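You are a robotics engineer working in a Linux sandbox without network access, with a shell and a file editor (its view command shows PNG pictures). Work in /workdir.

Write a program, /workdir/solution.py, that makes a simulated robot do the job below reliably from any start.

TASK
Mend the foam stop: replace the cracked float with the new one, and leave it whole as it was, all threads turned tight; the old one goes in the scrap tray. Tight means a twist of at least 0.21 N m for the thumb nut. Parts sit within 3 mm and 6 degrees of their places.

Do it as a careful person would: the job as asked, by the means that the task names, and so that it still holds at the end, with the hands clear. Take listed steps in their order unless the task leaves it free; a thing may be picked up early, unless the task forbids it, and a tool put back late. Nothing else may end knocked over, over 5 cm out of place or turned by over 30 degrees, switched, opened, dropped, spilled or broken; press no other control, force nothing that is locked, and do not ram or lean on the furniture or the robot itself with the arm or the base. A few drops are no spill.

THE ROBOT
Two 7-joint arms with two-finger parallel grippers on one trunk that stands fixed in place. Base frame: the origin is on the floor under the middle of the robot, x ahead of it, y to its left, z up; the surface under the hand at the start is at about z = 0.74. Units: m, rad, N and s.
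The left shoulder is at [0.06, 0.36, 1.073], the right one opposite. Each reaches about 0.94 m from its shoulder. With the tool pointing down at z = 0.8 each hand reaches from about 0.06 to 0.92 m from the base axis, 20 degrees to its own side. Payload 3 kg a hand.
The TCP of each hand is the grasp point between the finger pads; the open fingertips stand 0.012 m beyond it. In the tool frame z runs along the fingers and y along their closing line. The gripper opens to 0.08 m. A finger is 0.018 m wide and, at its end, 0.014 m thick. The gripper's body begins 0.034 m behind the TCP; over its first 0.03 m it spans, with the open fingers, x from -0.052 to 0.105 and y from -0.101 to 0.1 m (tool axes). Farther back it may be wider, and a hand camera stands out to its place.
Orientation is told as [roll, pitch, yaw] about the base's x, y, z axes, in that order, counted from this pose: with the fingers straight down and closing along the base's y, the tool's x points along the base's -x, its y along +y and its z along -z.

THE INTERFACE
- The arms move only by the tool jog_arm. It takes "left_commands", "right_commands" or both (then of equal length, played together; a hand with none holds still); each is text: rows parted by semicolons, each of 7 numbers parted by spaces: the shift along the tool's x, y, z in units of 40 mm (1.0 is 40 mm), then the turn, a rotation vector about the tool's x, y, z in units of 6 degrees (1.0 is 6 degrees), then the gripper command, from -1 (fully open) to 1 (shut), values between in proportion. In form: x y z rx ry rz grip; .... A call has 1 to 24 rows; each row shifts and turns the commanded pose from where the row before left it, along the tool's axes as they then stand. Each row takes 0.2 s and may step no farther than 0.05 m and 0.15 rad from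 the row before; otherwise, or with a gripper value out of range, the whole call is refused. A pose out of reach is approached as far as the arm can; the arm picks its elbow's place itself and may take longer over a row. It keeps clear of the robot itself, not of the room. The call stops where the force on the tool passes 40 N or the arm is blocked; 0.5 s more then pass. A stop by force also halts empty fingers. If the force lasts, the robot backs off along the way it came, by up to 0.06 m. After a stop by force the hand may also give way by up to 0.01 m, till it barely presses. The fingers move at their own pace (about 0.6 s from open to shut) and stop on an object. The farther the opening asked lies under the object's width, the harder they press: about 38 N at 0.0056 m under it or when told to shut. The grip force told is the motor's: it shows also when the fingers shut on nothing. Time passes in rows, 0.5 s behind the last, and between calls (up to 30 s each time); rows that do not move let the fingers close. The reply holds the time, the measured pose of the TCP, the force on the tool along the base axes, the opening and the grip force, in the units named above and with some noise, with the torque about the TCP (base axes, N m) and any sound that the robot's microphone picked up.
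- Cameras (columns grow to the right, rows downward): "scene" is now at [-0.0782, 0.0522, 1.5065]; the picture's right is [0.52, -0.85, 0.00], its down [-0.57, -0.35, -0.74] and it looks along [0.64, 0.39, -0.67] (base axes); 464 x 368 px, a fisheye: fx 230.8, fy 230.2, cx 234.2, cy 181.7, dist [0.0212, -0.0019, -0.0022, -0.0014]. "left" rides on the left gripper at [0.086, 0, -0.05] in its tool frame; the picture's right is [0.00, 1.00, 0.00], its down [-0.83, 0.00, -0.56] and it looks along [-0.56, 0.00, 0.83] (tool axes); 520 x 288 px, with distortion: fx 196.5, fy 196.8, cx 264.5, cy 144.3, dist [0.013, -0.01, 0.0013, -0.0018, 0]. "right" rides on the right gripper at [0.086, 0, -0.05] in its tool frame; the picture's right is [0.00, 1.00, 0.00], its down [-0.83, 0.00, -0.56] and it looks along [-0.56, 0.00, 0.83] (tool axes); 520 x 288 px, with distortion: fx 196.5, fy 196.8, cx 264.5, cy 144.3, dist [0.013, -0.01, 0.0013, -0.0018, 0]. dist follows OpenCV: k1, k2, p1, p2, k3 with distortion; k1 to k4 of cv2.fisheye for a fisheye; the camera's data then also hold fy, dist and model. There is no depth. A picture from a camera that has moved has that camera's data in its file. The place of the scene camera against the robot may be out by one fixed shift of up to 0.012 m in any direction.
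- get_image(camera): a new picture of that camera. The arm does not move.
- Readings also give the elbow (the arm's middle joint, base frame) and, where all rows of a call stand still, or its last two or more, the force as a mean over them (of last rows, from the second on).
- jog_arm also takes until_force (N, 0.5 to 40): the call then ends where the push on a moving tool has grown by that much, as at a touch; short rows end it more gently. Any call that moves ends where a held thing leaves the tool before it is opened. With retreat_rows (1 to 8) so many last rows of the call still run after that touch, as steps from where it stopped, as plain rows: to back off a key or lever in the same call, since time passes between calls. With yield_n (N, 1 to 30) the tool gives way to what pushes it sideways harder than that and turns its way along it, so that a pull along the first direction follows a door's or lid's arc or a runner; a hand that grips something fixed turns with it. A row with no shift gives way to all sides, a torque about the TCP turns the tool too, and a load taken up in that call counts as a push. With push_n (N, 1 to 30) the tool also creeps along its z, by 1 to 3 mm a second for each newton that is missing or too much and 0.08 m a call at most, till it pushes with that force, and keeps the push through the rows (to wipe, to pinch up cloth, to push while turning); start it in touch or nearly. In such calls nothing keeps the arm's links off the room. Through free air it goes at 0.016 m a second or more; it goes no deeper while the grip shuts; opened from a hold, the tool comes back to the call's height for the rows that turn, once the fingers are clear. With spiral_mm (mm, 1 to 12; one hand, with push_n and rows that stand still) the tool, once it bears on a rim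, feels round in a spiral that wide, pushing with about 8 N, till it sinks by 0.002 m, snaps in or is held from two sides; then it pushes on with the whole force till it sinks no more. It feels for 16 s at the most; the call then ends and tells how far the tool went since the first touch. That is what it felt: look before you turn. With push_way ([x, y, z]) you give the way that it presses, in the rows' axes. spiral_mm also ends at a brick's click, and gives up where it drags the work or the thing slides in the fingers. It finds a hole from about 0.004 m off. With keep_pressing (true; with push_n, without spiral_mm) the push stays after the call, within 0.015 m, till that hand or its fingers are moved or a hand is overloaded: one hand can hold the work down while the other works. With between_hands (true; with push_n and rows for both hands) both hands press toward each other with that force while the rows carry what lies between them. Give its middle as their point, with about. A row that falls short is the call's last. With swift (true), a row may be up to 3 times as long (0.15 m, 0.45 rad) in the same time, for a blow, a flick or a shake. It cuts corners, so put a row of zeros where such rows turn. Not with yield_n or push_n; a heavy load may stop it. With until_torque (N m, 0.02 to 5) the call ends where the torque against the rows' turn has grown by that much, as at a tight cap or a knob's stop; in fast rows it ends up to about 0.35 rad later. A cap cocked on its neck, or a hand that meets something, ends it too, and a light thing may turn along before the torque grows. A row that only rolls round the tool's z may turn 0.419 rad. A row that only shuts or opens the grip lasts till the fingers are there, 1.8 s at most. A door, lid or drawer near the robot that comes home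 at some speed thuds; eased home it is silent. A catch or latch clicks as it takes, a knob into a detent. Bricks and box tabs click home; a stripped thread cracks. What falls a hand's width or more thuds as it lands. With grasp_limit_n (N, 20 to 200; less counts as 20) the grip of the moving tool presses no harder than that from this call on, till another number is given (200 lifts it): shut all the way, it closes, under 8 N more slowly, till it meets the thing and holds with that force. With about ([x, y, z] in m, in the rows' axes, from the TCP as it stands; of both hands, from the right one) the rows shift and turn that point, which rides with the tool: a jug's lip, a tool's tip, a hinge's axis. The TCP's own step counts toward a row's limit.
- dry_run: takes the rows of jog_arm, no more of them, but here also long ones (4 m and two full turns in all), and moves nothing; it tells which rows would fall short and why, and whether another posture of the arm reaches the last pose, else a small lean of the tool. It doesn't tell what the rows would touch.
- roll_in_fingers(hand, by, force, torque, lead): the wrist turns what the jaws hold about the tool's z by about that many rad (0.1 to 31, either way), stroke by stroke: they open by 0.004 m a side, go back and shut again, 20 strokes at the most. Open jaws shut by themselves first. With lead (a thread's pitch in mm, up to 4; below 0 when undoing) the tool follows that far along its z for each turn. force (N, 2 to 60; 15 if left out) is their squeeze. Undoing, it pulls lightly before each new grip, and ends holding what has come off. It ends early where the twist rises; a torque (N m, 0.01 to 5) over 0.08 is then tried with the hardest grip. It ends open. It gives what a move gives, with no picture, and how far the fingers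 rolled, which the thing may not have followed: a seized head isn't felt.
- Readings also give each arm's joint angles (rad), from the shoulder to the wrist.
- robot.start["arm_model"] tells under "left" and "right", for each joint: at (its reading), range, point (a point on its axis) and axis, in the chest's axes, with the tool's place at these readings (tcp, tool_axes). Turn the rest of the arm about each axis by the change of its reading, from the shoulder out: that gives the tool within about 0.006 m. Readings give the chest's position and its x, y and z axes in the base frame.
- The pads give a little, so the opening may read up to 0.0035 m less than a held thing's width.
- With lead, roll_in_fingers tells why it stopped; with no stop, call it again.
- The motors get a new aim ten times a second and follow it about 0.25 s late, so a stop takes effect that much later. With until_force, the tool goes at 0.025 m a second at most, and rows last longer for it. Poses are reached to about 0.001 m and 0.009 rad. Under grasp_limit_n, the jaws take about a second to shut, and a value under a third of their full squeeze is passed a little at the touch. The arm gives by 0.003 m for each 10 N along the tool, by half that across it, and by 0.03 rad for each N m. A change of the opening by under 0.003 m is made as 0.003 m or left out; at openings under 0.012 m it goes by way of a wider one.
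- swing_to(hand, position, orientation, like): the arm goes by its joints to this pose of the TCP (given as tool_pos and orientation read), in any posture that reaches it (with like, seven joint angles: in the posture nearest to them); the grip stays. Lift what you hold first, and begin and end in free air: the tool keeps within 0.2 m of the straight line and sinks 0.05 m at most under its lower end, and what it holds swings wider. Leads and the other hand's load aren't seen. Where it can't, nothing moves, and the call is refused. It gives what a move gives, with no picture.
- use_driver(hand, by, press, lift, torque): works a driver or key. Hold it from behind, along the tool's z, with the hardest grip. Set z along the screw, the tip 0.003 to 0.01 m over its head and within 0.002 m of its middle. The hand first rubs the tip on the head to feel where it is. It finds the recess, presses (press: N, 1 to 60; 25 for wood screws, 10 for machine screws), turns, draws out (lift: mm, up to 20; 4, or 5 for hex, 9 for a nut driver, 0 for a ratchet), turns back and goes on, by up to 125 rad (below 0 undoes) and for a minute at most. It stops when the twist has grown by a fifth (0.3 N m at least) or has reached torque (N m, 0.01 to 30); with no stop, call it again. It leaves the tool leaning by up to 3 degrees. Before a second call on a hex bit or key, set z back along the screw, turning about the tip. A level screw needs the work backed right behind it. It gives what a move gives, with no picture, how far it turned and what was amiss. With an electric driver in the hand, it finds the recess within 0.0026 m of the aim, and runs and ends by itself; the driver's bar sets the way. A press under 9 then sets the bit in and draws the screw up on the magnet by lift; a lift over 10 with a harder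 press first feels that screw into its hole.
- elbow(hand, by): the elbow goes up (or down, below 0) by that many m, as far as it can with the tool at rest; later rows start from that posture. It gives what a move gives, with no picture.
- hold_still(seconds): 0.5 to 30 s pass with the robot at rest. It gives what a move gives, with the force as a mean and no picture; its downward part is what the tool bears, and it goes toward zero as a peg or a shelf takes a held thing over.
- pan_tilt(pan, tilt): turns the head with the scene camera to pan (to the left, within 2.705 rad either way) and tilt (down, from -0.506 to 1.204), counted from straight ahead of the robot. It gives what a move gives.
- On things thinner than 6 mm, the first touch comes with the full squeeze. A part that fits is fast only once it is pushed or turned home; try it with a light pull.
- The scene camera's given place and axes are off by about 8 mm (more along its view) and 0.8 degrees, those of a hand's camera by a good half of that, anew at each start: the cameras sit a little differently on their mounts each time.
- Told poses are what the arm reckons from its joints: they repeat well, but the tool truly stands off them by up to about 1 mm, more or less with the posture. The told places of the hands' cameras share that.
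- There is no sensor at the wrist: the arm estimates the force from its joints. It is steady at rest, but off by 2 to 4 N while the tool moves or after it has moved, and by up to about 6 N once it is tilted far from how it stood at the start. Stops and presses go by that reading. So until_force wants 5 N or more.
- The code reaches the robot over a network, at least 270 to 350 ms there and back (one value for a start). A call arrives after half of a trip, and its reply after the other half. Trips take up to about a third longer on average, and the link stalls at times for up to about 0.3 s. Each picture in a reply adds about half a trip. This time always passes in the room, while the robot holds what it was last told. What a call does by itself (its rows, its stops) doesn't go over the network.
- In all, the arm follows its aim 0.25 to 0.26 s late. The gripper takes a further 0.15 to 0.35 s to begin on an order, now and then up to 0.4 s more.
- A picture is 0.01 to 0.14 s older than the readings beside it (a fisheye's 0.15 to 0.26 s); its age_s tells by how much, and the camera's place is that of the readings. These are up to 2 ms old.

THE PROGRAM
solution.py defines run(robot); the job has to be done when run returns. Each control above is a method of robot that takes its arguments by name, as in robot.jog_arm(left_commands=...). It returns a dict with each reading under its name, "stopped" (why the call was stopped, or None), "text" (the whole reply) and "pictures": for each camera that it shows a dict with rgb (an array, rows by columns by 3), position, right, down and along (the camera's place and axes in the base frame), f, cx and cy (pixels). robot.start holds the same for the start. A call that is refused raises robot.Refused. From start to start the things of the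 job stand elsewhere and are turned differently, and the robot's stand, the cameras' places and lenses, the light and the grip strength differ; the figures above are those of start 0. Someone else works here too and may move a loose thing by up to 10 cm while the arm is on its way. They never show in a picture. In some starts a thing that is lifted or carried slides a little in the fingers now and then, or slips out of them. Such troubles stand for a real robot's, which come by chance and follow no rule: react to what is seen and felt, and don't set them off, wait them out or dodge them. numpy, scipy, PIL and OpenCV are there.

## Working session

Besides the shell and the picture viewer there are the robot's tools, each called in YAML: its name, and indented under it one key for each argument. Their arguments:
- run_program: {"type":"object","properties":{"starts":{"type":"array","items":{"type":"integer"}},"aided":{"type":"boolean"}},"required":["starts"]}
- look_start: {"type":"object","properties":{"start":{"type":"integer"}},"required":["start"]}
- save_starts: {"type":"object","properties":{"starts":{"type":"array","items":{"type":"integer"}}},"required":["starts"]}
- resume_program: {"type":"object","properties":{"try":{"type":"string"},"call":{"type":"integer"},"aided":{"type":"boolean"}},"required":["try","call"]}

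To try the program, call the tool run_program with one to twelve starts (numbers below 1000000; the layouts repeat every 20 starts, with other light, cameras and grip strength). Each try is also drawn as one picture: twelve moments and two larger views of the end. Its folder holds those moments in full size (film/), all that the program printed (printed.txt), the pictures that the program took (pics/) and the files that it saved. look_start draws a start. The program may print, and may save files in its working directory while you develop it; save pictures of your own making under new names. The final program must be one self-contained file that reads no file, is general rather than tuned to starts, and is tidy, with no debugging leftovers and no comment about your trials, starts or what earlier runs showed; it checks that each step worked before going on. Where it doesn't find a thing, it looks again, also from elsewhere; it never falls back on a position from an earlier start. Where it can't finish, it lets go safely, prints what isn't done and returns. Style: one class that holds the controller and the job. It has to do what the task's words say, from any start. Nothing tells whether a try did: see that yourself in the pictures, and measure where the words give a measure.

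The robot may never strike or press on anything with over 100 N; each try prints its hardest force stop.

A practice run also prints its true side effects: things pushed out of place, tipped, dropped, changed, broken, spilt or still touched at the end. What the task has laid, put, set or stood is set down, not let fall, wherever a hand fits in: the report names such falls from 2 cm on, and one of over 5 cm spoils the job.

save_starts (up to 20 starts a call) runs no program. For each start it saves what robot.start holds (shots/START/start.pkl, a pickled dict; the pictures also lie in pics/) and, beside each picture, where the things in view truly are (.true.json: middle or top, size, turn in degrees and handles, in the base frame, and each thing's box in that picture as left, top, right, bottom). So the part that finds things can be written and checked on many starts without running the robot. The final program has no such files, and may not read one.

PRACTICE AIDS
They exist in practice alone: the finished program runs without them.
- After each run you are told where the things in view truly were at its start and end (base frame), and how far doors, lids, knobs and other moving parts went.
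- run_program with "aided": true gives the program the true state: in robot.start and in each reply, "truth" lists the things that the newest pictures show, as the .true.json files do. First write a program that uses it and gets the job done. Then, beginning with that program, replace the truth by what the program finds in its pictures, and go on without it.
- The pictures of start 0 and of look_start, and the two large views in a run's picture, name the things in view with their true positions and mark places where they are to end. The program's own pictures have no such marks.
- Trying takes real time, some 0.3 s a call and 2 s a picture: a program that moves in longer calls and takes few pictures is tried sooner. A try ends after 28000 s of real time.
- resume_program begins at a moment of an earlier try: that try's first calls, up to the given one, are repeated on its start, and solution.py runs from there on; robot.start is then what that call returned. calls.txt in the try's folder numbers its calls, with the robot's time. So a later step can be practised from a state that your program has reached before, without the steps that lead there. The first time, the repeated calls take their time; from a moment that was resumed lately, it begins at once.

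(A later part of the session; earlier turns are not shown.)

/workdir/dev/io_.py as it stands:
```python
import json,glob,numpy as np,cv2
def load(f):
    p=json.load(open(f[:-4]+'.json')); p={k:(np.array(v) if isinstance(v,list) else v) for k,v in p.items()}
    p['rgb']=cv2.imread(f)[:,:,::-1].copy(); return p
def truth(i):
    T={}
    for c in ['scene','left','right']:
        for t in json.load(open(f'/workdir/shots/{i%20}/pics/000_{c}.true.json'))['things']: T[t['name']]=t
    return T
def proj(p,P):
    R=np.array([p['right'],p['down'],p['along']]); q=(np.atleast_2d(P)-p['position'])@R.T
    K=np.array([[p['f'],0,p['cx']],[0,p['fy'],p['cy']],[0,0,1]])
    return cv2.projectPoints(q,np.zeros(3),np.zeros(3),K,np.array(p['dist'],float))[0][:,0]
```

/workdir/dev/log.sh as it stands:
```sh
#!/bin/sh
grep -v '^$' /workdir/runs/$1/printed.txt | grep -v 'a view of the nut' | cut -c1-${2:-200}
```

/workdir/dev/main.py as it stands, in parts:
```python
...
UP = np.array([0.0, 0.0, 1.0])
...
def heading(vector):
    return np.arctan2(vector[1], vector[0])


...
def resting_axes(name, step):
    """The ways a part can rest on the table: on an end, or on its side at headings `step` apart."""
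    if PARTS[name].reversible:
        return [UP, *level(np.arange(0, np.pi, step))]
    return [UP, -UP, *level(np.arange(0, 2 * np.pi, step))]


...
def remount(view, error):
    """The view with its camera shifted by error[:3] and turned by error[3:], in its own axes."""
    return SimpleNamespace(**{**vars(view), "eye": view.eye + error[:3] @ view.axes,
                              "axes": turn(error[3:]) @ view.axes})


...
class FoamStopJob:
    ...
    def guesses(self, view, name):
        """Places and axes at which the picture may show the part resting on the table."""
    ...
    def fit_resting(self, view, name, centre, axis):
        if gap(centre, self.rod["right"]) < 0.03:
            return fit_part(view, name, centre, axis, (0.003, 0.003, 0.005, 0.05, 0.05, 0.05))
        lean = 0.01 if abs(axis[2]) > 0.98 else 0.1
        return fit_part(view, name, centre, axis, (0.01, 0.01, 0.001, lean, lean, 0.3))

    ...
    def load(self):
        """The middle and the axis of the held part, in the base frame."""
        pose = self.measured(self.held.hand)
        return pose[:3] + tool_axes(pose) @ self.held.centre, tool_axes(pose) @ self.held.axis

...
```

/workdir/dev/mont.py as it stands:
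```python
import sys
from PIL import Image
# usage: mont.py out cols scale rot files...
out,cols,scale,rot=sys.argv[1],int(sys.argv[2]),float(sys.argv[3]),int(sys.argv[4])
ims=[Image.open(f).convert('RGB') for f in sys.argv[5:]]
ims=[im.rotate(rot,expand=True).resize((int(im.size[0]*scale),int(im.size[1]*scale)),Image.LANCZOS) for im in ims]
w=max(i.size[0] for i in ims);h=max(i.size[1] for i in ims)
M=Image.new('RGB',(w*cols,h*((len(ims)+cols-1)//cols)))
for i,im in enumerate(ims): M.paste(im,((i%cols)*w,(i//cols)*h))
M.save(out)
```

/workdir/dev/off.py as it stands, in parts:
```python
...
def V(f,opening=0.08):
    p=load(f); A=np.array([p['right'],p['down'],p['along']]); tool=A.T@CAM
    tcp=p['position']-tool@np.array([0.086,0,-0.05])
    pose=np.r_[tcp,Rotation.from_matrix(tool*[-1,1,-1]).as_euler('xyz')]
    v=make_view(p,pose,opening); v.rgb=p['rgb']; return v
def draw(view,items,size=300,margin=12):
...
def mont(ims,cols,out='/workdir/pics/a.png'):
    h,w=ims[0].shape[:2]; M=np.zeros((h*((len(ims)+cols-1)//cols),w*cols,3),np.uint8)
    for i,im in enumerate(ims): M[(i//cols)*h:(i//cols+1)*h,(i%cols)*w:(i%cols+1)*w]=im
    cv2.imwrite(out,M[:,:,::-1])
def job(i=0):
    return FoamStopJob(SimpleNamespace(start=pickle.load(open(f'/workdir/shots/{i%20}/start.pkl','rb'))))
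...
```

```bash
cd /workdir; dev/log.sh 015_start41 | sed -n '/step 5/,$p'
```

```text
=== step 5 bring ('old',) at call 104
[104 t=369] pick old False
[105 t=369]   choose the cracked float: right [0.6257 0.05   0.8197 0.     0.87   2.7215] cost [0.07] of 34
[110 t=382]   lower right: by 0.1369 touched False z 0.8202 F [0.1, -1.1, 1.9]
[113 t=387]   inspect : old sc 0.38 0.69 c [-9.1101  0.      6.7677] ax [ 0.7663 -0.     -0.6425] err(mm) [ 0.5  0.6 -1. ] tilt 0 yaw -90.0
[113 t=387] put_in_tray 
[113 t=387] search scrap tray
[114 t=387]   choose a place to look from: right [ 0.4737 -0.0658  0.8876  0.      0.8723  2.1091] cost [0.33] of 18
[117 t=392]   spot_tray : [ 0.564  -0.214   0.7397] 84 err(mm) [  0.    0.  -14.3] tilt 0 yaw -99.0
[118 t=392]   choose the scrap tray: right [ 0.5633 -0.214   0.774   0.      0.873   0.0202] cost [1.37] of 112
[121 t=400]   inspect : old sc 0.33 0.62 c [-10.8356  -0.       5.8881] ax [ 0.7663 -0.     -0.6425] err(mm) [ 1.9  1.8 -1.9] tilt 0 yaw 115.0
[122 t=405]   lower right: by 0.0473 touched True z 0.7729 F [1.3, 0.8, 2.1]
[123 t=405]   inspect : old sc 0.55 0.6 c [-9.695  -0.      4.8679] ax [ 0.7663 -0.     -0.6425] err(mm) [ 1.5  1.1 -0.7] tilt 0 yaw 115.0
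[123 t=405] release 
[126 t=410]   confirm right old: sc 0.76 [ 0.5663 -0.2141  0.7622] ax [0. 0. 1.] sure True err(mm) [ 1.3  0.9 -0.8] tilt 0 yaw 115.0
[126 t=410] search scrap tray
[127 t=410]   choose a place to look from: right [ 0.632  -0.2126  0.9594  0.      0.3     0.0202] cost [0.07] of 42
[130 t=414]   spot_tray : [ 0.564  -0.214   0.7397] 78 err(mm) [  0.    0.  -14.3] tilt 0 yaw -99.0
=== step 6 refit ('new',) at call 130
[130 t=414] pick new True
[133 t=420]   choose the new float: left [ 0.5257  0.0461  0.7657  0.      0.87   -2.1639] cost [1.57] of 64
[136 t=427]   confirm left new: sc 0.9 [0.5258 0.0451 0.7586] ax [0. 0. 1.] sure True err(mm) [-0.2  1.1 -0.4] tilt 0 yaw 146.0
[138 t=433]   lower left: by 0.0855 touched False z 0.7656 F [1.7, -2.2, -0.5]
[139 t=433]   confirm left new: sc 0.86 [0.5261 0.0446 0.758 ] ax [0. 0. 1.] sure True err(mm) [ 0.1  0.6 -1. ] tilt 0 yaw 146.0
[142 t=438]   inspect : new sc 0.9 0.9 c [-6.6884  0.      3.8983] ax [ 0.765   0.     -0.6441] err(mm) [ 0.3  0.2 -1.4] tilt 1 yaw 147.0
[142 t=438] put_on_rod 
[143 t=438]   choose the rod: left [ 0.6258  0.0517  0.8193  0.      0.871  -2.3335] cost [0.22] of 17
[146 t=443]   inspect : new sc 0.57 0.83 c [-6.7273  0.      4.9223] ax [ 0.765   0.     -0.6441] err(mm) [ 0.1  0.4 -1.4] tilt 1 yaw 137.0
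[149 t=456]   lower left: by 0.1336 touched True z 0.8187 F [1.5, -2.3, -0.1]
[150 t=456]   inspect : new sc 0.65 0.7 c [-6.0266  0.      4.2329] ax [ 0.765   0.     -0.6441] err(mm) [-0.3  0.6 -0.6] tilt 1 yaw 137.0
[150 t=456] release 
[153 t=461]   confirm left new: sc 0.64 [0.6243 0.0502 0.8123] ax [0. 0. 1.] sure True err(mm) [0.3 1.2 0.3] tilt 0 yaw 138.0
=== step 7 refit ('tube',) at call 153
[153 t=461] pick tube True
[156 t=468]   choose the sight tube: right [0.4148 0.1187 0.8021 0.     0.87   2.5038] cost [0.33] of 168
[159 t=475]   confirm right tube: sc 0.6 [0.4144 0.1183 0.7782] ax [0. 0. 1.] sure True err(mm) [ 0.4  0.3 -1.8] tilt 0 yaw -88.0
[161 t=481]   lower right: by 0.0850 touched False z 0.8023 F [-0.6, -0.9, 2.5]
[162 t=481]   confirm right tube: sc 0.61 [0.4145 0.119  0.7787] ax [0. 0. 1.] sure True err(mm) [ 0.5  1.  -1.3] tilt 0 yaw -88.0
[165 t=486]   inspect : tube sc 0.58 0.61 c [-18.4718   0.      15.7984] ax [ 0.7637 -0.     -0.6456] err(mm) [ 0.2  1.  -1.6] tilt 0 yaw -88.0
[165 t=486] put_on_rod 
[166 t=486]   choose the rod: right [0.6256 0.05   0.849  0.     0.869  2.7215] cost [0.73] of 17
[169 t=492]   inspect : tube sc 0.44 0.45 c [-18.4603  -0.      15.7418] ax [ 0.7637 -0.     -0.6456] err(mm) [ 0.6  0.8 -1.5] tilt 0 yaw -76.0
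[172 t=506]   lower right: by 0.1418 touched True z 0.8479 F [-0.6, -0.2, 1.9]
[173 t=506]   inspect : tube sc 0.4 0.41 c [-18.1243  -0.      15.4239] ax [ 0.7637 -0.     -0.6456] err(mm) [ 0.7  1.  -0.9] tilt 0 yaw -76.0
[173 t=506] release 
[176 t=511]   confirm right tube: sc 0.46 [0.6253 0.051  0.8229] ax [0. 0. 1.] sure True err(mm) [ 1.3  1.  -2.1] tilt 0 yaw -76.0
=== step 8 refit ('head',) at call 176
[176 t=511] pick head True
[179 t=519]   choose the chamber head: left [ 0.5387  0.225   0.7547  0.      0.     -0.2748] cost [0.35] of 163
[182 t=525]   confirm left head: sc 0.83 [0.5387 0.2254 0.7521] ax [0. 0. 1.] sure True err(mm) [-0.3  0.4 -0.9] tilt 0 yaw -92.0
[184 t=531]   lower left: by 0.0847 touched False z 0.7550 F [0.7, -0.4, 0.7]
[185 t=531]   confirm left head: sc 0.61 [0.5388 0.2258 0.7521] ax [0. 0. 1.] sure True err(mm) [-0.2  0.8 -0.9] tilt 0 yaw -92.0
[188 t=536]   inspect : head sc 0.38 0.57 c [-2.5168  0.      3.1904] ax [-0.003  0.    -1.   ] err(mm) [ 1.5 -0.6 -2.2] tilt 0 yaw -92.0
[188 t=536] put_on_rod 
[189 t=536]   choose the rod: left [ 0.6224  0.0513  0.8729  0.     -0.003  -0.2391] cost [0.06] of 21
[192 t=542]   inspect : head sc 0.52 0.54 c [-2.5107  0.      3.7188] ax [-0.003  0.    -1.   ] err(mm) [ 3.5 -1.1 -2.2] tilt 0 yaw -90.0
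[194 t=547]   lower left: by 0.0699 touched True z 0.9117 F [2.9, -0.9, 1.0]
[195 t=547]   inspect : head sc 0.51 0.52 c [-2.5097  0.      3.7079] ax [-0.003  0.    -1.   ] err(mm) [ 2.8 -0.2 -2. ] tilt 0 yaw -90.0
[196 t=550]   lower left: by 0.0433 touched True z 0.9035 F [6.9, -3.7, -2.4]
[197 t=550]   inspect : head sc 0.51 0.51 c [-2.5088  0.      3.3304] ax [-0.003  0.    -1.   ] err(mm) [ 2.6 -0.1 -1.8] tilt 1 yaw -90.0
   [198 t=565] jog_arm stopped: stopped in row 2 (left hand): it sank and bears again, or is held from two sides; the commanded pose is now the measured one
[199 t=565]   inspect : head sc 0.36 0.51 c [-2.7766  0.      4.0215] ax [-0.003  0.    -1.   ] err(mm) [ 3.9 -0.8 -2.6] tilt 0 yaw -90.0
[199 t=565] release 
[202 t=570]   confirm left head: sc 0.73 [0.6253 0.0511 0.868 ] ax [0. 0. 1.] sure True err(mm) [ 1.3  0.1 -2. ] tilt 0 yaw -90.0
=== step 9 refit ('nut',) at call 202
[202 t=570] pick nut True
[205 t=576]   choose the thumb nut: right [ 0.4364 -0.0499  0.7555  0.      0.      0.4273] cost [0.16] of 162
[208 t=582]   confirm right nut: sc 0.78 [ 0.4347 -0.0493  0.7506] ax [0. 0. 1.] sure True err(mm) [-0.3  0.7  0.6] tilt 0 yaw -50.0
[210 t=588]   lower right: by 0.0846 touched False z 0.7555 F [0.4, 0.6, 1.0]
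[211 t=588]   confirm right nut: sc 0.52 [ 0.4333 -0.05    0.7504] ax [0. 0. 1.] sure True err(mm) [-1.7 -0.   0.4] tilt 0 yaw -50.0
[215 t=595]   inspect : nut sc 0.36 0.54 c [-2.3526 -0.      7.1943] ax [-0.003  0.    -1.   ] err(mm) [ 1.1  2.2 -1.9] tilt 0 yaw -51.0
[215 t=595] put_on_rod 
[216 t=595]   choose the rod: right [ 0.6238  0.0486  0.9068  0.     -0.003   0.6271] cost [0.23] of 21
[219 t=601]   inspect : nut sc 0.65 0.67 c [-2.3447 -0.      7.5857] ax [-0.003  0.    -1.   ] err(mm) [ 1.2  2.4 -1.5] tilt 0 yaw -40.0
[221 t=607]   lower right: by 0.0451 touched True z 0.9064 F [1.0, 3.0, 0.4]
[222 t=607]   inspect : nut sc 0.65 0.66 c [-2.3381 -0.      7.5282] ax [-0.003  0.    -1.   ] err(mm) [ 0.9  2.1 -1.1] tilt 0 yaw -40.0
[222 t=607] release 
[225 t=611]   confirm right nut: sc 0.8 [0.6257 0.0506 0.9002] ax [0. 0. 1.] sure True err(mm) [0.7 0.6 0.2] tilt 0 yaw -40.0
=== step 10 tighten () at call 225
[225 t=611] tighten 
[226 t=611]   choose the thumb nut: right [0.6257 0.05   0.9052 0.     0.     0.6271] cost [0.36] of 42
[229 t=619]   lower right: by 0.0851 touched False z 0.9053 F [-0.6, -0.5, 1.4]
   [232 t=792] roll_in_fingers stopped: the twist at the wrist rose to the torque asked for
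   [236 t=800] jog_arm stopped: stopped in row 3 (right hand): the torque grew by the amount asked; the commanded pose is now the measured one
[238 t=803]   nip_up right: 0.225
The foam stop is mended, and the cracked float lies in the scrap tray.
[240 t=805] clear_hands 
[240 t=805] recover 
```

```bash
cd /workdir; dev/log.sh 015_start40 | sed -n '/step 8/,$p' | head -90
```

```text
=== step 8 refit ('head',) at call 173
[173 t=479] pick head True
[174 t=479]   choose the chamber head: right [ 0.4972 -0.0896  0.7544  0.      0.      2.3866] cost [0.1] of 149
[177 t=484]   confirm right head: sc 0.66 [ 0.4972 -0.0893  0.7508] ax [0. 0. 1.] sure True err(mm) [ 0.2  0.7 -2.2] tilt 0 yaw -88.0
[179 t=490]   lower right: by 0.0849 touched False z 0.7543 F [-0.8, -0.3, -0.4]
[180 t=490]   confirm right head: sc 0.48 [ 0.5601 -0.1175  0.7505] ax [0. 0. 1.] sure True err(mm) [ 0.1 -0.5 -2.5] tilt 0 yaw -88.0
Trying again: the chamber head has moved.
[180 t=490] recover 
[181 t=493] pick head True
[182 t=493]   choose the chamber head: right [ 0.5601 -0.1175  0.7544  0.      0.     -0.0722] cost [0.29] of 101
[184 t=498]   confirm right head: sc 0.77 [ 0.5612 -0.1175  0.7507] ax [0. 0. 1.] sure True err(mm) [ 1.2 -0.5 -2.3] tilt 0 yaw -88.0
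[186 t=504]   lower right: by 0.0846 touched False z 0.7544 F [0.2, -0.9, -1.0]
Trying again: the chamber head is not seen where it was.
[187 t=504] recover 
[188 t=508] search chamber head
[189 t=508]   choose a place to look from: right [ 0.629  -0.1225  0.9592  0.      0.3    -0.073 ] cost [0.15] of 42
[192 t=511] pick head True
[193 t=511]   choose the chamber head: right [ 0.5618 -0.1178  0.7552  0.      0.     -0.074 ] cost [0.09] of 95
[196 t=515]   confirm right head: sc 0.75 [ 0.5604 -0.1172  0.7518] ax [0. 0. 1.] sure True err(mm) [ 0.4 -0.2 -1.2] tilt 0 yaw -88.0
[198 t=522]   lower right: by 0.0855 touched False z 0.7551 F [-1.4, -1.3, 0.5]
Trying again: the chamber head is not seen where it was.
[199 t=522] recover 
[200 t=526] search chamber head
[201 t=526]   choose a place to look from: right [ 0.6283 -0.122   0.9592  0.      0.3    -0.0719] cost [0.15] of 42
[204 t=529] pick head True
[205 t=529]   choose the chamber head: right [ 0.5613 -0.1178  0.7553  0.      0.     -0.0736] cost [0.09] of 100
[208 t=533]   confirm right head: sc 0.74 [ 0.5604 -0.1174  0.7518] ax [0. 0. 1.] sure True err(mm) [ 0.4 -0.4 -1.2] tilt 0 yaw -88.0
[210 t=540]   lower right: by 0.0858 touched False z 0.7546 F [-0.9, -0.9, -0.4]
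Trying again: the chamber head is not seen where it was.
[211 t=540] recover 
[212 t=543] search chamber head
[213 t=543]   choose a place to look from: right [ 0.6283 -0.1223  0.9592  0.      0.3    -0.0723] cost [0.15] of 42
[216 t=547] pick head True
[217 t=547]   choose the chamber head: right [ 0.5615 -0.1179  0.7552  0.      0.     -0.0738] cost [0.09] of 100
[220 t=552]   confirm right head: sc 0.74 [ 0.5604 -0.1173  0.7518] ax [0. 0. 1.] sure True err(mm) [ 0.4 -0.3 -1.2] tilt 0 yaw -88.0
[222 t=558]   lower right: by 0.0853 touched False z 0.7551 F [0.0, 1.4, -1.1]
Trying again: the chamber head is not seen where it was.
[223 t=558] recover 
[224 t=562] search chamber head
[225 t=562]   choose a place to look from: right [ 0.6282 -0.1226  0.9592  0.      0.3    -0.0727] cost [0.14] of 42
[228 t=565] pick head True
[229 t=565]   choose the chamber head: right [ 0.5614 -0.118   0.7552  0.      0.     -0.074 ] cost [0.09] of 103
[232 t=570]   confirm right head: sc 0.73 [ 0.5605 -0.1175  0.7518] ax [0. 0. 1.] sure True err(mm) [ 0.5 -0.5 -1.2] tilt 0 yaw -88.0
[234 t=576]   lower right: by 0.0855 touched False z 0.7544 F [-0.8, 0.2, -0.1]
Trying again: the chamber head is not seen where it was.
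[235 t=576] recover 
[236 t=580] search chamber head
[237 t=580]   choose a place to look from: right [ 0.6283 -0.1226  0.9592  0.      0.3    -0.0726] cost [0.15] of 42
[240 t=583] pick head True
[241 t=583]   choose the chamber head: right [ 0.5616 -0.1178  0.7552  0.      0.     -0.0738] cost [0.09] of 99
[244 t=588]   confirm right head: sc 0.75 [ 0.5602 -0.1173  0.7518] ax [0. 0. 1.] sure True err(mm) [ 0.2 -0.3 -1.2] tilt 0 yaw -88.0
[246 t=594]   lower right: by 0.0853 touched False z 0.7550 F [-1.2, 0.1, 0.1]
Trying again: the chamber head is not seen where it was.
[247 t=594] recover 
[248 t=598] search chamber head
[249 t=598]   choose a place to look from: right [ 0.628  -0.1226  0.9592  0.      0.3    -0.0725] cost [0.14] of 42
[252 t=601] pick head True
[253 t=601]   choose the chamber head: right [ 0.5615 -0.1178  0.7552  0.      0.     -0.0738] cost [0.09] of 100
[256 t=606]   confirm right head: sc 0.73 [ 0.5603 -0.1174  0.7518] ax [0. 0. 1.] sure True err(mm) [ 0.3 -0.4 -1.2] tilt 0 yaw -88.0
[258 t=612]   lower right: by 0.0856 touched False z 0.7543 F [-1.5, -1.6, 0.6]
Trying again: the chamber head is not seen where it was.
[259 t=612] recover 
[260 t=616] search chamber head
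[261 t=616]   choose a place to look from: right [ 0.6281 -0.1226  0.9592  0.      0.3    -0.0725] cost [0.14] of 42
[264 t=619] pick head True
[265 t=619]   choose the chamber head: right [ 0.5616 -0.118   0.7552  0.      0.     -0.0741] cost [0.09] of 101
[268 t=624]   confirm right head: sc 0.74 [ 0.5603 -0.1174  0.7518] ax [0. 0. 1.] sure True err(mm) [ 0.3 -0.4 -1.2] tilt 0 yaw -88.0
[270 t=630]   lower right: by 0.0855 touched False z 0.7546 F [-2.3, 0.4, -0.9]
Trying again: the chamber head is not seen where it was.
[271 t=630] recover 
[272 t=634] search chamber head
[273 t=634]   choose a place to look from: right [ 0.6281 -0.1222  0.9592  0.      0.3    -0.072 ] cost [0.14] of 42
[276 t=637] pick head True
[277 t=637]   choose the chamber head: right [ 0.5614 -0.1179  0.7552  0.      0.     -0.0737] cost [0.09] of 101
[280 t=641]   confirm right head: sc 0.74 [ 0.5603 -0.1175  0.7519] ax [0. 0. 1.] sure True err(mm) [ 0.3 -0.5 -1.1] tilt 0 yaw -88.0
[282 t=648]   lower right: by 0.0852 touched False z 0.7550 F [-1.9, 0.4, 0.0]
Trying again: the chamber head is not seen where it was.
[283 t=648] recover 
[284 t=652] search chamber head
[285 t=652]   choose a place to look from: right [ 0.6282 -0.1226  0.9592  0.      0.3    -0.0726] cost [0.14] of 42
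[288 t=655] pick head True
[289 t=655]   choose the chamber head: right [ 0.5616 -0.1182  0.7552  0.      0.     -0.0743] cost [0.09] of 102
[292 t=660]   confirm right head: sc 0.74 [ 0.5603 -0.1174  0.7519] ax [0. 0. 1.] sure True err(mm) [ 0.3 -0.4 -1.1] tilt 0 yaw -88.0
[294 t=666]   lower right: by 0.0853 touched False z 0.7552 F [-1.2, -0.7, 0.8]
Trying again: the chamber head is not seen where it was.
[295 t=666] recover 
[296 t=670] search chamber head
[297 t=670]   choose a place to look from: right [ 0.6282 -0.1223  0.9592  0.      0.3    -0.0721] cost [0.14] of 42
[300 t=673] pick head True
[301 t=673]   choose the chamber head: right [ 0.5616 -0.1181  0.7552  0.      0.     -0.0742] cost [0.09] of 101
```

```bash
cd /workdir; dev/log.sh 015_start43 | sed -n '/step 5/,$p' | grep -v '^   dry' | head -60;  dev/log.sh 015_start43 | tail -8
```

```text
=== step 5 bring ('old',) at call 101
[101 t=357] pick old False
[102 t=357]   choose the cracked float: right [ 0.6246 -0.1003  0.819   0.      0.87    2.2637] cost [0.48] of 42
[107 t=370]   lower right: by 0.1367 touched False z 0.8194 F [2.6, 1.7, 0.8]
[110 t=375]   inspect : old sc 0.45 0.78 c [-8.2027  0.      6.3283] ax [ 0.765   0.     -0.6441] err(mm) [-0.3 -0.2 -2.2] tilt 0 yaw -91.0
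[110 t=375] put_in_tray 
[110 t=375] search scrap tray
[111 t=375]   choose a place to look from: right [ 0.7336 -0.0451  0.8877  0.      0.8702  2.0394] cost [1.02] of 16
[114 t=380]   spot_tray : [ 0.813  -0.202   0.7395] 108 err(mm) [  1.    0.  -14.5] tilt 0 yaw -74.0
[115 t=380]   choose the scrap tray: right [ 0.8071 -0.1833  0.7728  0.      0.871   2.3271] cost [1.98] of 102
   [118 t=387] jog_arm stopped: stopped in row 5 (right hand): the arm was blocked; the commanded pose is now the measured one
Trying again: the right hand was stopped on its way: stopped in row 5 (right hand): the arm was blocked; the commanded pose is now the measured one.
[118 t=387] recover 
[119 t=390] put_in_tray 
[119 t=390] search scrap tray
[120 t=390]   choose a place to look from: right [ 0.7337 -0.0453  0.8879  0.      0.869   2.0394] cost [0.83] of 16
[124 t=395]   spot_tray : [ 0.813  -0.202   0.7395] 108 err(mm) [  1.    0.  -14.5] tilt 0 yaw -74.0
[125 t=395]   choose the scrap tray: right [ 0.8071 -0.1833  0.7728  0.      0.871   2.3271] cost [1.98] of 102
   [128 t=402] jog_arm stopped: stopped in row 5 (right hand): the arm was blocked (forearm on something outside); the commanded pose is now the measured one
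Trying again: the right hand was stopped on its way: stopped in row 5 (right hand): the arm was blocked (forearm on something outside); the commanded pose is now the measured one.
[128 t=402] recover 
[129 t=405] put_in_tray 
[129 t=405] search scrap tray
[130 t=405]   choose a place to look from: right [ 0.7332 -0.0444  0.8867  0.      0.876   2.0394] cost [0.83] of 16
[134 t=410]   spot_tray : [ 0.813  -0.202   0.7395] 108 err(mm) [  1.    0.  -14.5] tilt 0 yaw -74.0
[135 t=410]   choose the scrap tray: right [ 0.8071 -0.1833  0.7729  0.      0.8775  2.3271] cost [1.97] of 102
   [138 t=417] jog_arm stopped: stopped in row 5 (right hand): the arm was blocked (forearm on something outside); the commanded pose is now the measured one
Trying again: the right hand was stopped on its way: stopped in row 5 (right hand): the arm was blocked (forearm on something outside); the commanded pose is now the measured one.
[138 t=417] recover 
[139 t=419] put_in_tray 
[139 t=419] search scrap tray
[140 t=419]   choose a place to look from: right [ 0.7333 -0.0446  0.887   0.      0.8743  2.0394] cost [0.83] of 16
[144 t=424]   spot_tray : [ 0.813  -0.202   0.7395] 108 err(mm) [  1.    0.  -14.5] tilt 0 yaw -74.0
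[145 t=424]   choose the scrap tray: right [ 0.8071 -0.1833  0.7729  0.      0.8739  2.3271] cost [1.97] of 102
   [148 t=431] jog_arm stopped: stopped in row 5 (right hand): the arm was blocked; the commanded pose is now the measured one
Trying again: the right hand was stopped on its way: stopped in row 5 (right hand): the arm was blocked; the commanded pose is now the measured one.
[148 t=431] recover 
[149 t=433] put_in_tray 
[149 t=433] search scrap tray
[150 t=433]   choose a place to look from: right [ 0.7333 -0.0446  0.887   0.      0.8744  2.0394] cost [0.83] of 16
[154 t=439]   spot_tray : [ 0.813  -0.202   0.7395] 108 err(mm) [  1.    0.  -14.5] tilt 0 yaw -74.0
[155 t=439]   choose the scrap tray: right [ 0.8071 -0.1833  0.7728  0.      0.8734  2.3271] cost [1.97] of 102
   [158 t=446] jog_arm stopped: stopped in row 5 (right hand): the arm was blocked; the commanded pose is now the measured one
Trying again: the right hand was stopped on its way: stopped in row 5 (right hand): the arm was blocked; the commanded pose is now the measured one.
[158 t=446] recover 
[159 t=449] put_in_tray 
[159 t=449] search scrap tray
[160 t=449]   choose a place to look from: right [ 0.7334 -0.0448  0.8873  0.      0.8724  2.0394] cost [0.83] of 16
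[164 t=454]   spot_tray : [ 0.813  -0.202   0.7395] 108 err(mm) [  1.    0.  -14.5] tilt 0 yaw -74.0
[165 t=454]   choose the scrap tray: right [ 0.8071 -0.1833  0.7728  0.      0.872   2.3271] cost [1.98] of 102
   [168 t=461] jog_arm stopped: stopped in row 5 (right hand): the arm was blocked; the commanded pose is now the measured one
Trying again: the right hand was stopped on its way: stopped in row 5 (right hand): the arm was blocked; the commanded pose is now the measured one.
[168 t=461] recover 
[169 t=463] put_in_tray 
[169 t=463] search scrap tray
[170 t=463]   choose a place to look from: right [ 0.7334 -0.0448  0.8872  0.      0.873   2.0394] cost [0.83] of 16
[174 t=468]   spot_tray : [ 0.813  -0.202   0.7395] 108 err(mm) [  1.    0.  -14.5] tilt 0 yaw -74.0
[175 t=468]   choose the scrap tray: right [ 0.8071 -0.1833  0.7728  0.      0.8733  2.3271] cost [1.97] of 102
   [178 t=476] jog_arm stopped: stopped in row 5 (right hand): the arm was blocked; the commanded pose is now the measured one
Trying again: the right hand was stopped on its way: stopped in row 5 (right hand): the arm was blocked; the commanded pose is now the measured one.
[233 t=554] pick old False
Trying again: no hand reaches the cracked float.
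[233 t=554] recover 
[233 t=554] pick old False
Trying again: no hand reaches the cracked float.
Stopped: the cracked float could not be brought to its place. Not done: scrapping the cracked float, fitting the new float, refitting the tube, refitting the head, refitting the nut, tightening the nu
[233 t=554] clear_hands 
[233 t=554] recover 
```

```bash
cd /workdir; dev/log.sh 015_start45 | sed -n '/step 4/,$p' | grep -v '^   dry'| head -60;  dev/log.sh 015_start45 | tail -8
```

```text
=== step 4 bring ('tube',) at call 83
[83 t=317] pick tube False
[84 t=317]   choose the sight tube: right [0.5259 0.0507 0.8477 0.     0.87   2.5552] cost [0.04] of 32
[88 t=328]   lower right: by 0.1086 touched False z 0.8477 F [1.2, 0.9, -0.5]
[91 t=333]   inspect : tube sc 0.47 0.48 c [-19.5758  -0.      16.8075] ax [ 0.765  -0.     -0.6441] err(mm) [ 0.2  0.  -3.5] tilt 0 yaw -90.0
[91 t=333] put_aside 
[95 t=333]   choose a free place for the sight tube: right [0.3508 0.1821 0.8053 0.     0.871  2.6489] cost [1.18] of 244
   [96 t=339] jog_arm stopped: stopped in row 9 (right hand): the held thing left the tool; the commanded pose is now the measured one
Trying again: the sight tube has slipped out of the fingers.
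[96 t=339] recover 
[98 t=343] search sight tube
[99 t=343]   choose a place to look from: right [0.2913 0.2139 0.9592 0.     0.3    2.6484] cost [0.03] of 42
[103 t=346]   choose a place to look from: right [0.2925 0.1362 0.9592 0.     0.3    2.5791] cost [0.14] of 42
[108 t=356]   choose a place to look from: left [ 0.415   0.3302  0.9592  0.      0.3    -0.2963] cost [0.2] of 42
[112 t=362]   choose a place to look from: left [ 0.5524  0.0321  0.9592  0.      0.3    -1.535 ] cost [0.39] of 42
[115 t=366]   choose a place to look from: left [ 0.5311  0.2847  0.9592  0.      0.3    -1.853 ] cost [0.36] of 21
[120 t=376]   choose a place to look from: right [ 0.4135 -0.1257  0.9592  0.      0.3     0.3649] cost [0.34] of 42
[124 t=380]   choose a place to look from: right [ 0.6125 -0.1232  0.9592  0.      0.3     0.4049] cost [0.23] of 42
[129 t=389]   choose a place to look from: left [ 0.6881  0.072   0.9592  0.      0.3    -2.7166] cost [2.2] of 4
[135 t=403]   choose a place to look from: right [ 0.7003 -0.1036  0.9592  0.      0.3     2.3898] cost [0.79] of 39
[139 t=409]   choose a place to look from: right [ 0.4174 -0.3915  0.9592  0.      0.3     0.1247] cost [0.72] of 42
[142 t=415]   choose a place to look from: right [ 0.6169 -0.3878  0.9592  0.      0.3     0.1803] cost [0.15] of 42
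[145 t=418]   choose a place to look from: right [ 0.7195 -0.3393  0.9592  0.      0.3     2.0365] cost [0.34] of 42
Stopped: the sight tube is nowhere to be seen. Not done: taking off the tube, scrapping the cracked float, fitting the new float, refitting the tube, refitting the head, refitting the nut, tightening 
[147 t=424] clear_hands 
[147 t=424] recover 
[129 t=389]   choose a place to look from: left [ 0.6881  0.072   0.9592  0.      0.3    -2.7166] cost [2.2] of 4
[135 t=403]   choose a place to look from: right [ 0.7003 -0.1036  0.9592  0.      0.3     2.3898] cost [0.79] of 39
[139 t=409]   choose a place to look from: right [ 0.4174 -0.3915  0.9592  0.      0.3     0.1247] cost [0.72] of 42
[142 t=415]   choose a place to look from: right [ 0.6169 -0.3878  0.9592  0.      0.3     0.1803] cost [0.15] of 42
[145 t=418]   choose a place to look from: right [ 0.7195 -0.3393  0.9592  0.      0.3     2.0365] cost [0.34] of 42
Stopped: the sight tube is nowhere to be seen. Not done: taking off the tube, scrapping the cracked float, fitting the new float, refitting the tube, refitting the head, refitting the nut, tightening 
[147 t=424] clear_hands 
[147 t=424] recover 
```

```bash
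cd /workdir; ls runs/015_start45/pics | grep png | tr '\n' ' ' ; echo; ls runs/015_start43/film; ls runs/015_start40/pics | grep png | tr '\n' ' '
```

```text
000_left.png 000_right.png 000_scene.png 002_left.png 004_right.png 011_left.png 016_left.png 022_left.png 025_left.png 030_left.png 038_right.png 042_right.png 048_right.png 051_right.png 056_right.png 072_right.png 076_right.png 079_right.png 082_right.png 091_right.png 095_right.png 097_right.png 101_right.png 110_right.png 121_right.png 124_right.png 131_left.png 134_left.png 137_left.png 144_right.png 147_right.png 154_left.png 160_right.png 164_right.png 167_right.png 170_right.png 
00_0s.png
01_20s.png
02_31s.png
03_48s.png
04_65s.png
05_149s.png
06_272s.png
07_323s.png
08_380s.png
09_446s.png
10_497s.png
11_562s.png
000_left.png 000_right.png 000_scene.png 002_left.png 004_right.png 012_left.png 016_left.png 022_left.png 025_left.png 030_left.png 038_right.png 042_right.png 048_right.png 051_right.png 056_right.png 072_right.png 081_right.png 089_right.png 094_right.png 096_right.png 099_right.png 108_right.png 113_right.png 115_right.png 118_right.png 128_right.png 132_right.png 136_right.png 139_right.png 142_right.png 146_right.png 153_left.png 156_left.png 159_left.png 163_left.png 168_left.png 171_left.png 180_right.png 183_right.png 186_right.png 190_right.png 195_right.png 198_right.png 202_right.png 205_right.png 210_right.png 213_right.png 218_right.png 222_right.png 226_right.png 231_right.png 235_right.png 238_right.png 243_right.png 248_right.png 251_right.png 256_right.png 260_right.png 263_right.png 269_right.png 273_right.png 276_right.png 281_right.png 285_right.png 289_right.png 294_right.png 298_right.png 301_right.png 306_right.png 310_right.png 314_right.png 319_right.png 323_right.png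 326_right.png 331_right.png 335_right.png 339_right.png 344_right.png 348_right.png 351_right.png 356_right.png 360_right.png 363_right.png 
```

View /workdir/runs/015_start43/film.png

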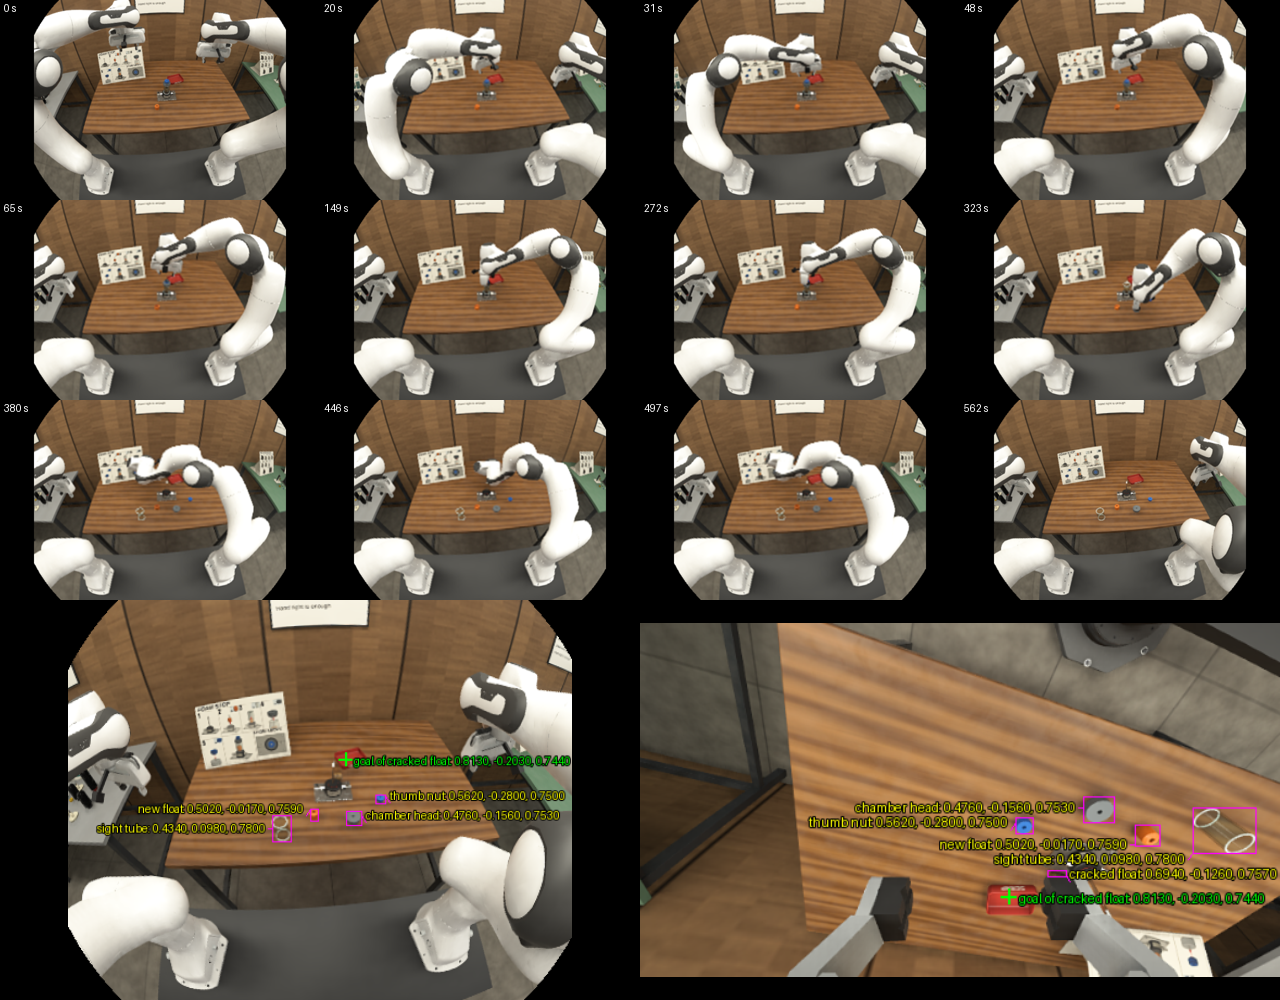

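```bash
cd /workdir/runs; python ../dev/mont.py /workdir/pics/a.png 3 1 0 015_start45/pics/121_right.png 015_start45/pics/124_right.png 015_start45/pics/131_left.png 015_start40/pics/195_right.png 015_start40/pics/198_right.png 015_start40/pics/205_right.png 015_start40/pics/210_right.png 015_start40/pics/213_right.png 015_start40/pics/218_right.png; cat ../dev/kin.py | head -60
```

```text
import pickle,sys
sys.path.insert(0,'dev')
from lib1 import *
S=pickle.load(open('shots/0/start.pkl','rb'))
class Arm:
    def __init__(s,h):
        m=S['arm_model'][h]; s.h=h
        s.at=np.array(m['at']); s.rng=np.array(m['range']); s.pt=np.array(m['point'])+[0,0,1.073]; s.ax=np.array(m['axis']); s.ax/=np.linalg.norm(s.ax,axis=1)[:,None]
        s.tcp=np.array(m['tcp'])+[0,0,1.073]; s.R=np.array(m['tool_axes']).T
    def fk(s,q):
        R=np.eye(3); t=np.zeros(3); P=[];A=[]
        for i in range(7):
            P.append(R@s.pt[i]+t); A.append(R@s.ax[i])
            r=cv2.Rodrigues(s.ax[i]*(q[i]-s.at[i]))[0]
            t=t+R@(s.pt[i]-r@s.pt[i]); R=R@r
        return R@s.tcp+t,R@s.R,np.array(P),np.array(A)
    def ik(s,p,Rt,q,it=30):
        mid=s.rng.mean(1); half=(s.rng[:,1]-s.rng[:,0])/2
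        for k in range(it):
            x,R,P,A=s.fk(q)
            e=np.r_[p-x,0.3*cv2.Rodrigues(Rt@R.T)[0].ravel()]
            J=np.vstack([np.cross(A,x-P).T,0.3*A.T])
            Ji=J.T@np.linalg.inv(J@J.T+1e-4*np.eye(6))
            g=-((q-mid)/half)**5*0.3; g[2]-=0.05*q[2]
            q=np.clip(q+np.clip(Ji@e+(np.eye(7)-Ji@J)@g,-.3,.3),s.rng[:,0],s.rng[:,1])
        x,R,P,A=s.fk(q)
        return q,np.linalg.norm(np.r_[p-x,0.3*cv2.Rodrigues(Rt@R.T)[0].ravel()]),np.linalg.svd(J)[1][-1],P
if __name__=='__main__':
    np.set_printoptions(precision=2,suppress=True,linewidth=200)
    a=Arm('right')
    for r in [0.35,0.45,0.55,0.65,0.75,0.85,0.92]:
      for z in [0.77,0.95]:
        line='r=%.2f z=%.2f '%(r,z)
        for rel in [-110,-90,60,90,120,150,180,195]:
            q=a.at.copy(); p=np.array([0.06+r,-0.36,z])
            p0=np.array([0.06+0.5,-0.36,1.0])
            for u in np.linspace(0,1,8): q,*_=a.ik(p0,att(np.radians(rel)*u,0),q,4)
            for u in np.linspace(0,1,8): q,e,sv,P=a.ik(p0+(p-p0)*u,att(np.radians(rel),np.radians(48)*u),q,8)
            m=np.minimum(q-a.rng[:,0],a.rng[:,1]-q)
            line+='| %d: %s '%(rel,'   --    ' if e>0.002 else '%.2f j%d %.2f'%(m.min(),m.argmin()+1,sv))
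        print(line)
```

View /workdir/pics/a.png

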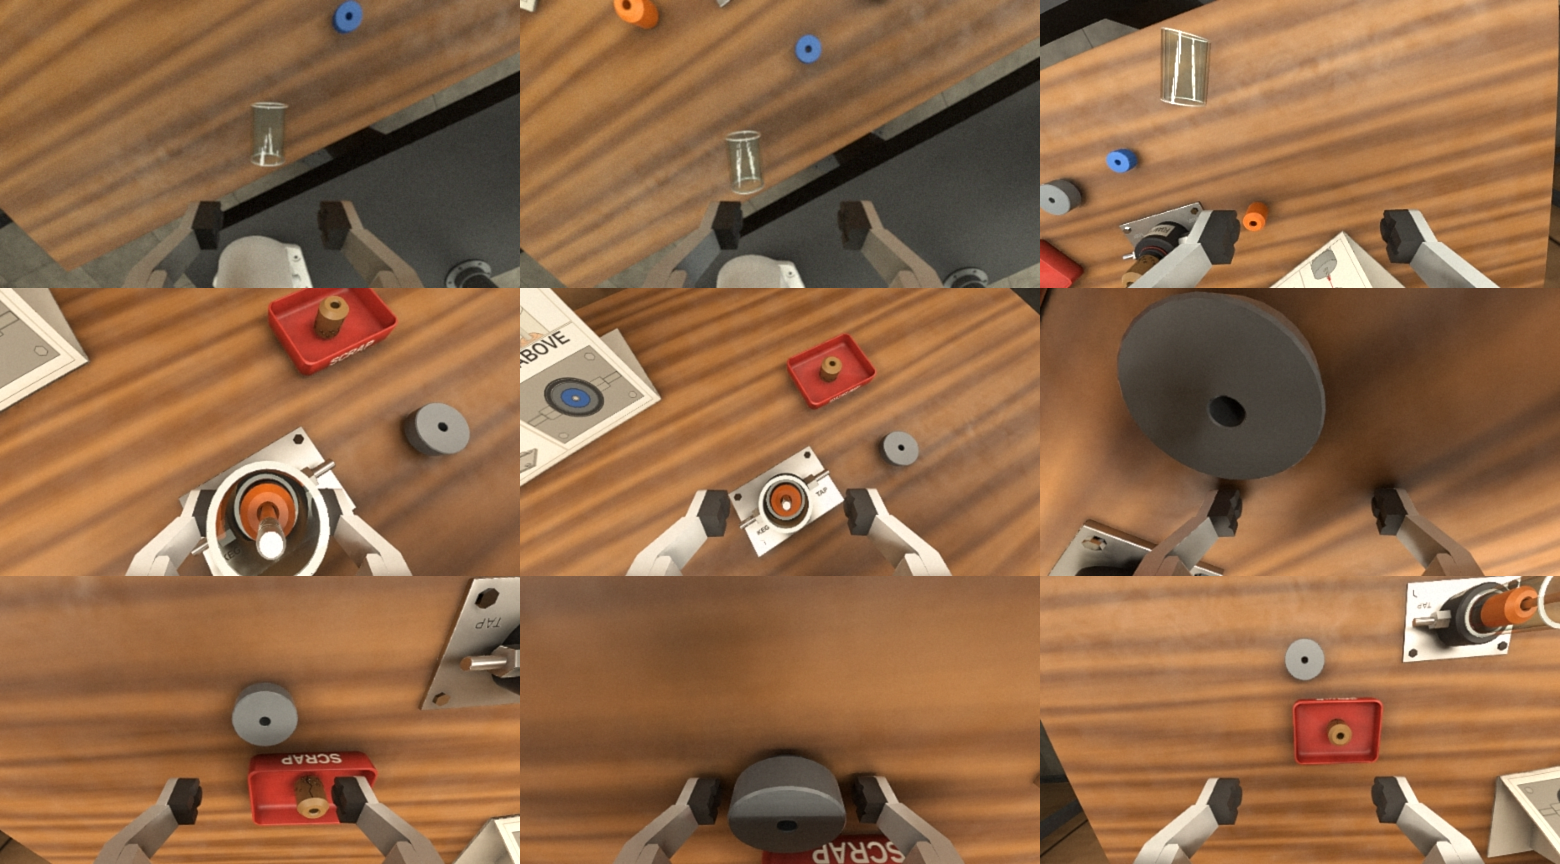

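```bash
cd /workdir; cat >> dev/off.py <<'E'
def J(run,k):
    j=job(0); d=pickle.load(open(f'/workdir/runs/{run}/step{k}.pkl','rb')); d.pop('n'); vars(j).update(d); j.run_=run; return j
def W(j,pic,opening=0.08):
    v=V(f'/workdir/runs/{j.run_}/pics/{pic}.png',opening); return remount(v,j.mount[pic.split('_')[1]])
def big(im,s=300): return cv2.resize(im,(s,s))
E
cat > dev/t10.py <<'E'
from off import *
ims=[]
j=J('015_start45',4); j.parts['tube']=None
for p in ('121_right','124_right','131_left'):
    v=W(j,p)
    c=np.array([0.289,0.212,0.7655])
    g=j.guesses(v,'tube'); print(p,[(a,np.degrees(heading(b)).round()) for a,b in g][:6])
    fs=[j.fit_resting(v,'tube',c,a) for a in resting_axes('tube',np.pi/18)]
    f=max(fs,key=lambda f:f.score); print(f, np.degrees(heading(f.axis)))
    ims.append(draw(v,[('tube',f.centre,f.axis)],400))
j=J('015_start40',8)
for p,o in (('213_right',0.074),('210_right',0.074),('205_right',0.074)):
    v=W(j,p,o)
    f=j.fit_resting(v,'head',np.array([0.5604,-0.1173,0.7518]),UP); print(f)
    ims.append(draw(v,[('head',f.centre,f.axis)],400))
mont(ims,3)
E
cd dev; python t10.py
```

```text
121_right [(array([0.303, 0.254]), np.float64(40.0)), (array([0.243, 0.197]), np.float64(50.0)), (array([0.24 , 0.203]), np.float64(40.0)), (array([0.294, 0.26 ]), np.float64(50.0)), (array([0.288, 0.206]), np.float64(160.0)), (array([0.249, 0.194]), np.float64(60.0))]
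namespace(centre=array([0.2903, 0.2127, 0.7654]), axis=array([-0.864 ,  0.501 , -0.0499]), score=np.float64(0.2989693773454165)) 149.89426911404703
124_right [(array([0.294, 0.167]), np.float64(80.0)), (array([0.249, 0.197]), np.float64(30.0)), (array([0.306, 0.245]), np.float64(80.0)), (array([0.258, 0.191]), np.float64(40.0)), (array([0.318, 0.242]), np.float64(40.0)), (array([0.291, 0.215]), np.float64(160.0))]
namespace(centre=array([0.2905, 0.2121, 0.7655]), axis=array([-0.8533,  0.5211, -0.0204]), score=np.float64(0.3311766060019647)) 148.58640815402492
131_left [(array([0.291, 0.212]), np.float64(150.0)), (array([0.288, 0.206]), np.float64(160.0)), (array([0.282, 0.2  ]), np.float64(140.0)), (array([0.279, 0.185]), np.float64(170.0)), (array([0.279, 0.194]), np.float64(130.0)), (array([0.327, 0.236]), np.float64(60.0))]
namespace(centre=array([0.2905, 0.2125, 0.7656]), axis=array([-0.8617,  0.5071, -0.0185]), score=np.float64(0.37923207754559735)) 149.52024681718294
namespace(centre=array([ 0.5598, -0.1172,  0.7512]), axis=array([-0.006 ,  0.0006,  1.    ]), score=np.float64(0.33717609341185445))
namespace(centre=array([ 0.5606, -0.1174,  0.7515]), axis=array([-0.0008,  0.0003,  1.    ]), score=np.float64(0.7575729541962937))
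namespace(centre=array([ 0.5601, -0.1175,  0.7504]), axis=array([-0.0011, -0.0018,  1.    ]), score=np.float64(0.4957463765615395))
```

View /workdir/pics/a.png

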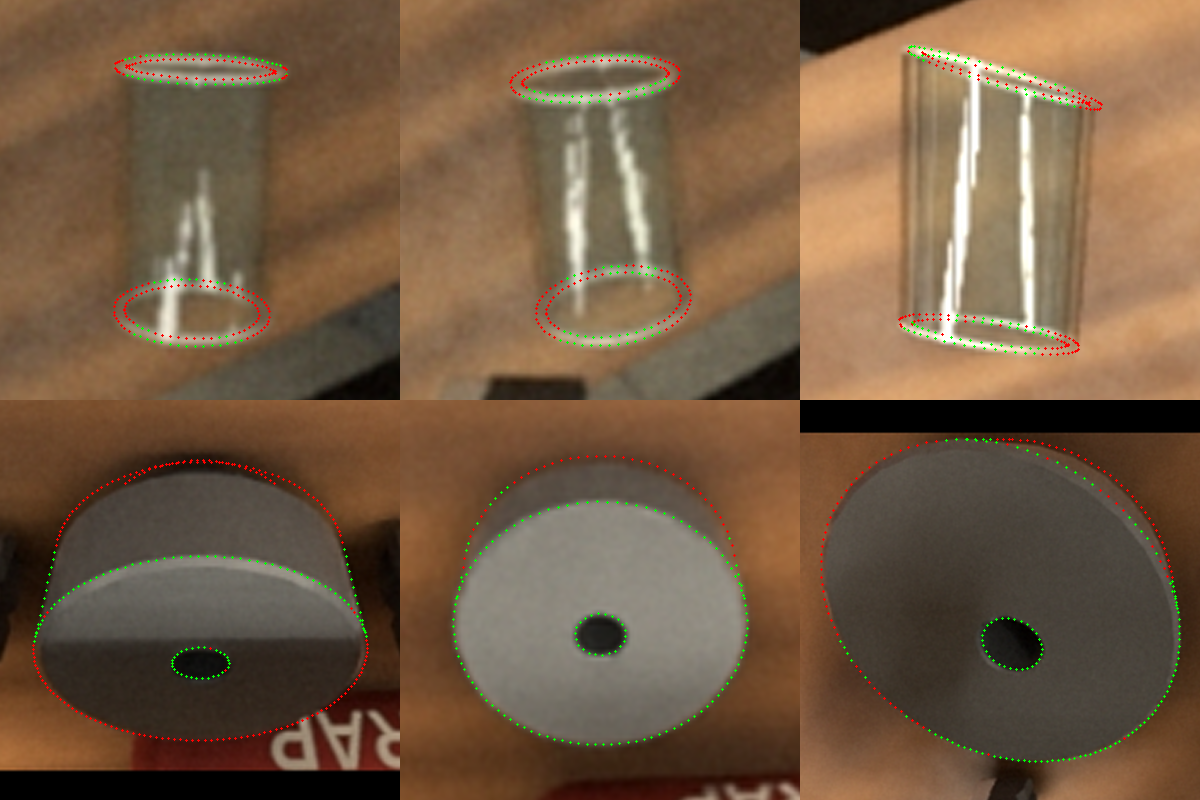

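```bash
cd /workdir/dev; cat > t11.py <<'E'
from off import *
ims=[]
L=[('015_start45','121_right'),('015_start45','131_left'),('015_start40','213_right'),('015_start40','205_right'),('015_start41',None),('015_start43',None)]
import os
for run,p in L:
    if p is None:
        fs=sorted(glob.glob(f'/workdir/runs/{run}/pics/*.png')); f=fs[-5 if '41' in run else -2]
    else: f=f'/workdir/runs/{run}/pics/{p}.png'
    v=V(f); soft=cv2.GaussianBlur(v.rgb.astype(np.float32),(0,0),0.8); log=np.log(soft+8)
    a,b=log[...,0]-log[...,1],log[...,1]-log[...,2]; w=v.cues['wood']
    m=((a+b)*w).sum()/w.sum(); ma=(a*w).sum()/w.sum(); print(f,m,ma)
    s=np.clip((a+b)/m,0,1.3)/1.3; s2=np.clip(a/ma,0,1.3)/1.3
    th=cv2.morphologyEx(log.min(axis=2),cv2.MORPH_TOPHAT,np.ones((17,17),np.uint8))
    cm=lambda x:cv2.applyColorMap((np.clip(x,0,1)*255).astype(np.uint8),cv2.COLORMAP_TURBO)[:,:,::-1]
    ims+=[v.rgb,cm(s2),cm(th)]
mont(ims,3)
E
python t11.py
```

```text
/workdir/runs/015_start45/pics/121_right.png 0.63348496 0.27145585
/workdir/runs/015_start45/pics/131_left.png 0.68008715 0.30576667
/workdir/runs/015_start40/pics/213_right.png 0.78975195 0.3643659
/workdir/runs/015_start40/pics/205_right.png 0.709425 0.33871314
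/workdir/runs/015_start41/pics/246_right.png 0.7226471 0.38711828
/workdir/runs/015_start43/pics/252_right.png 0.7126605 0.31030902
```

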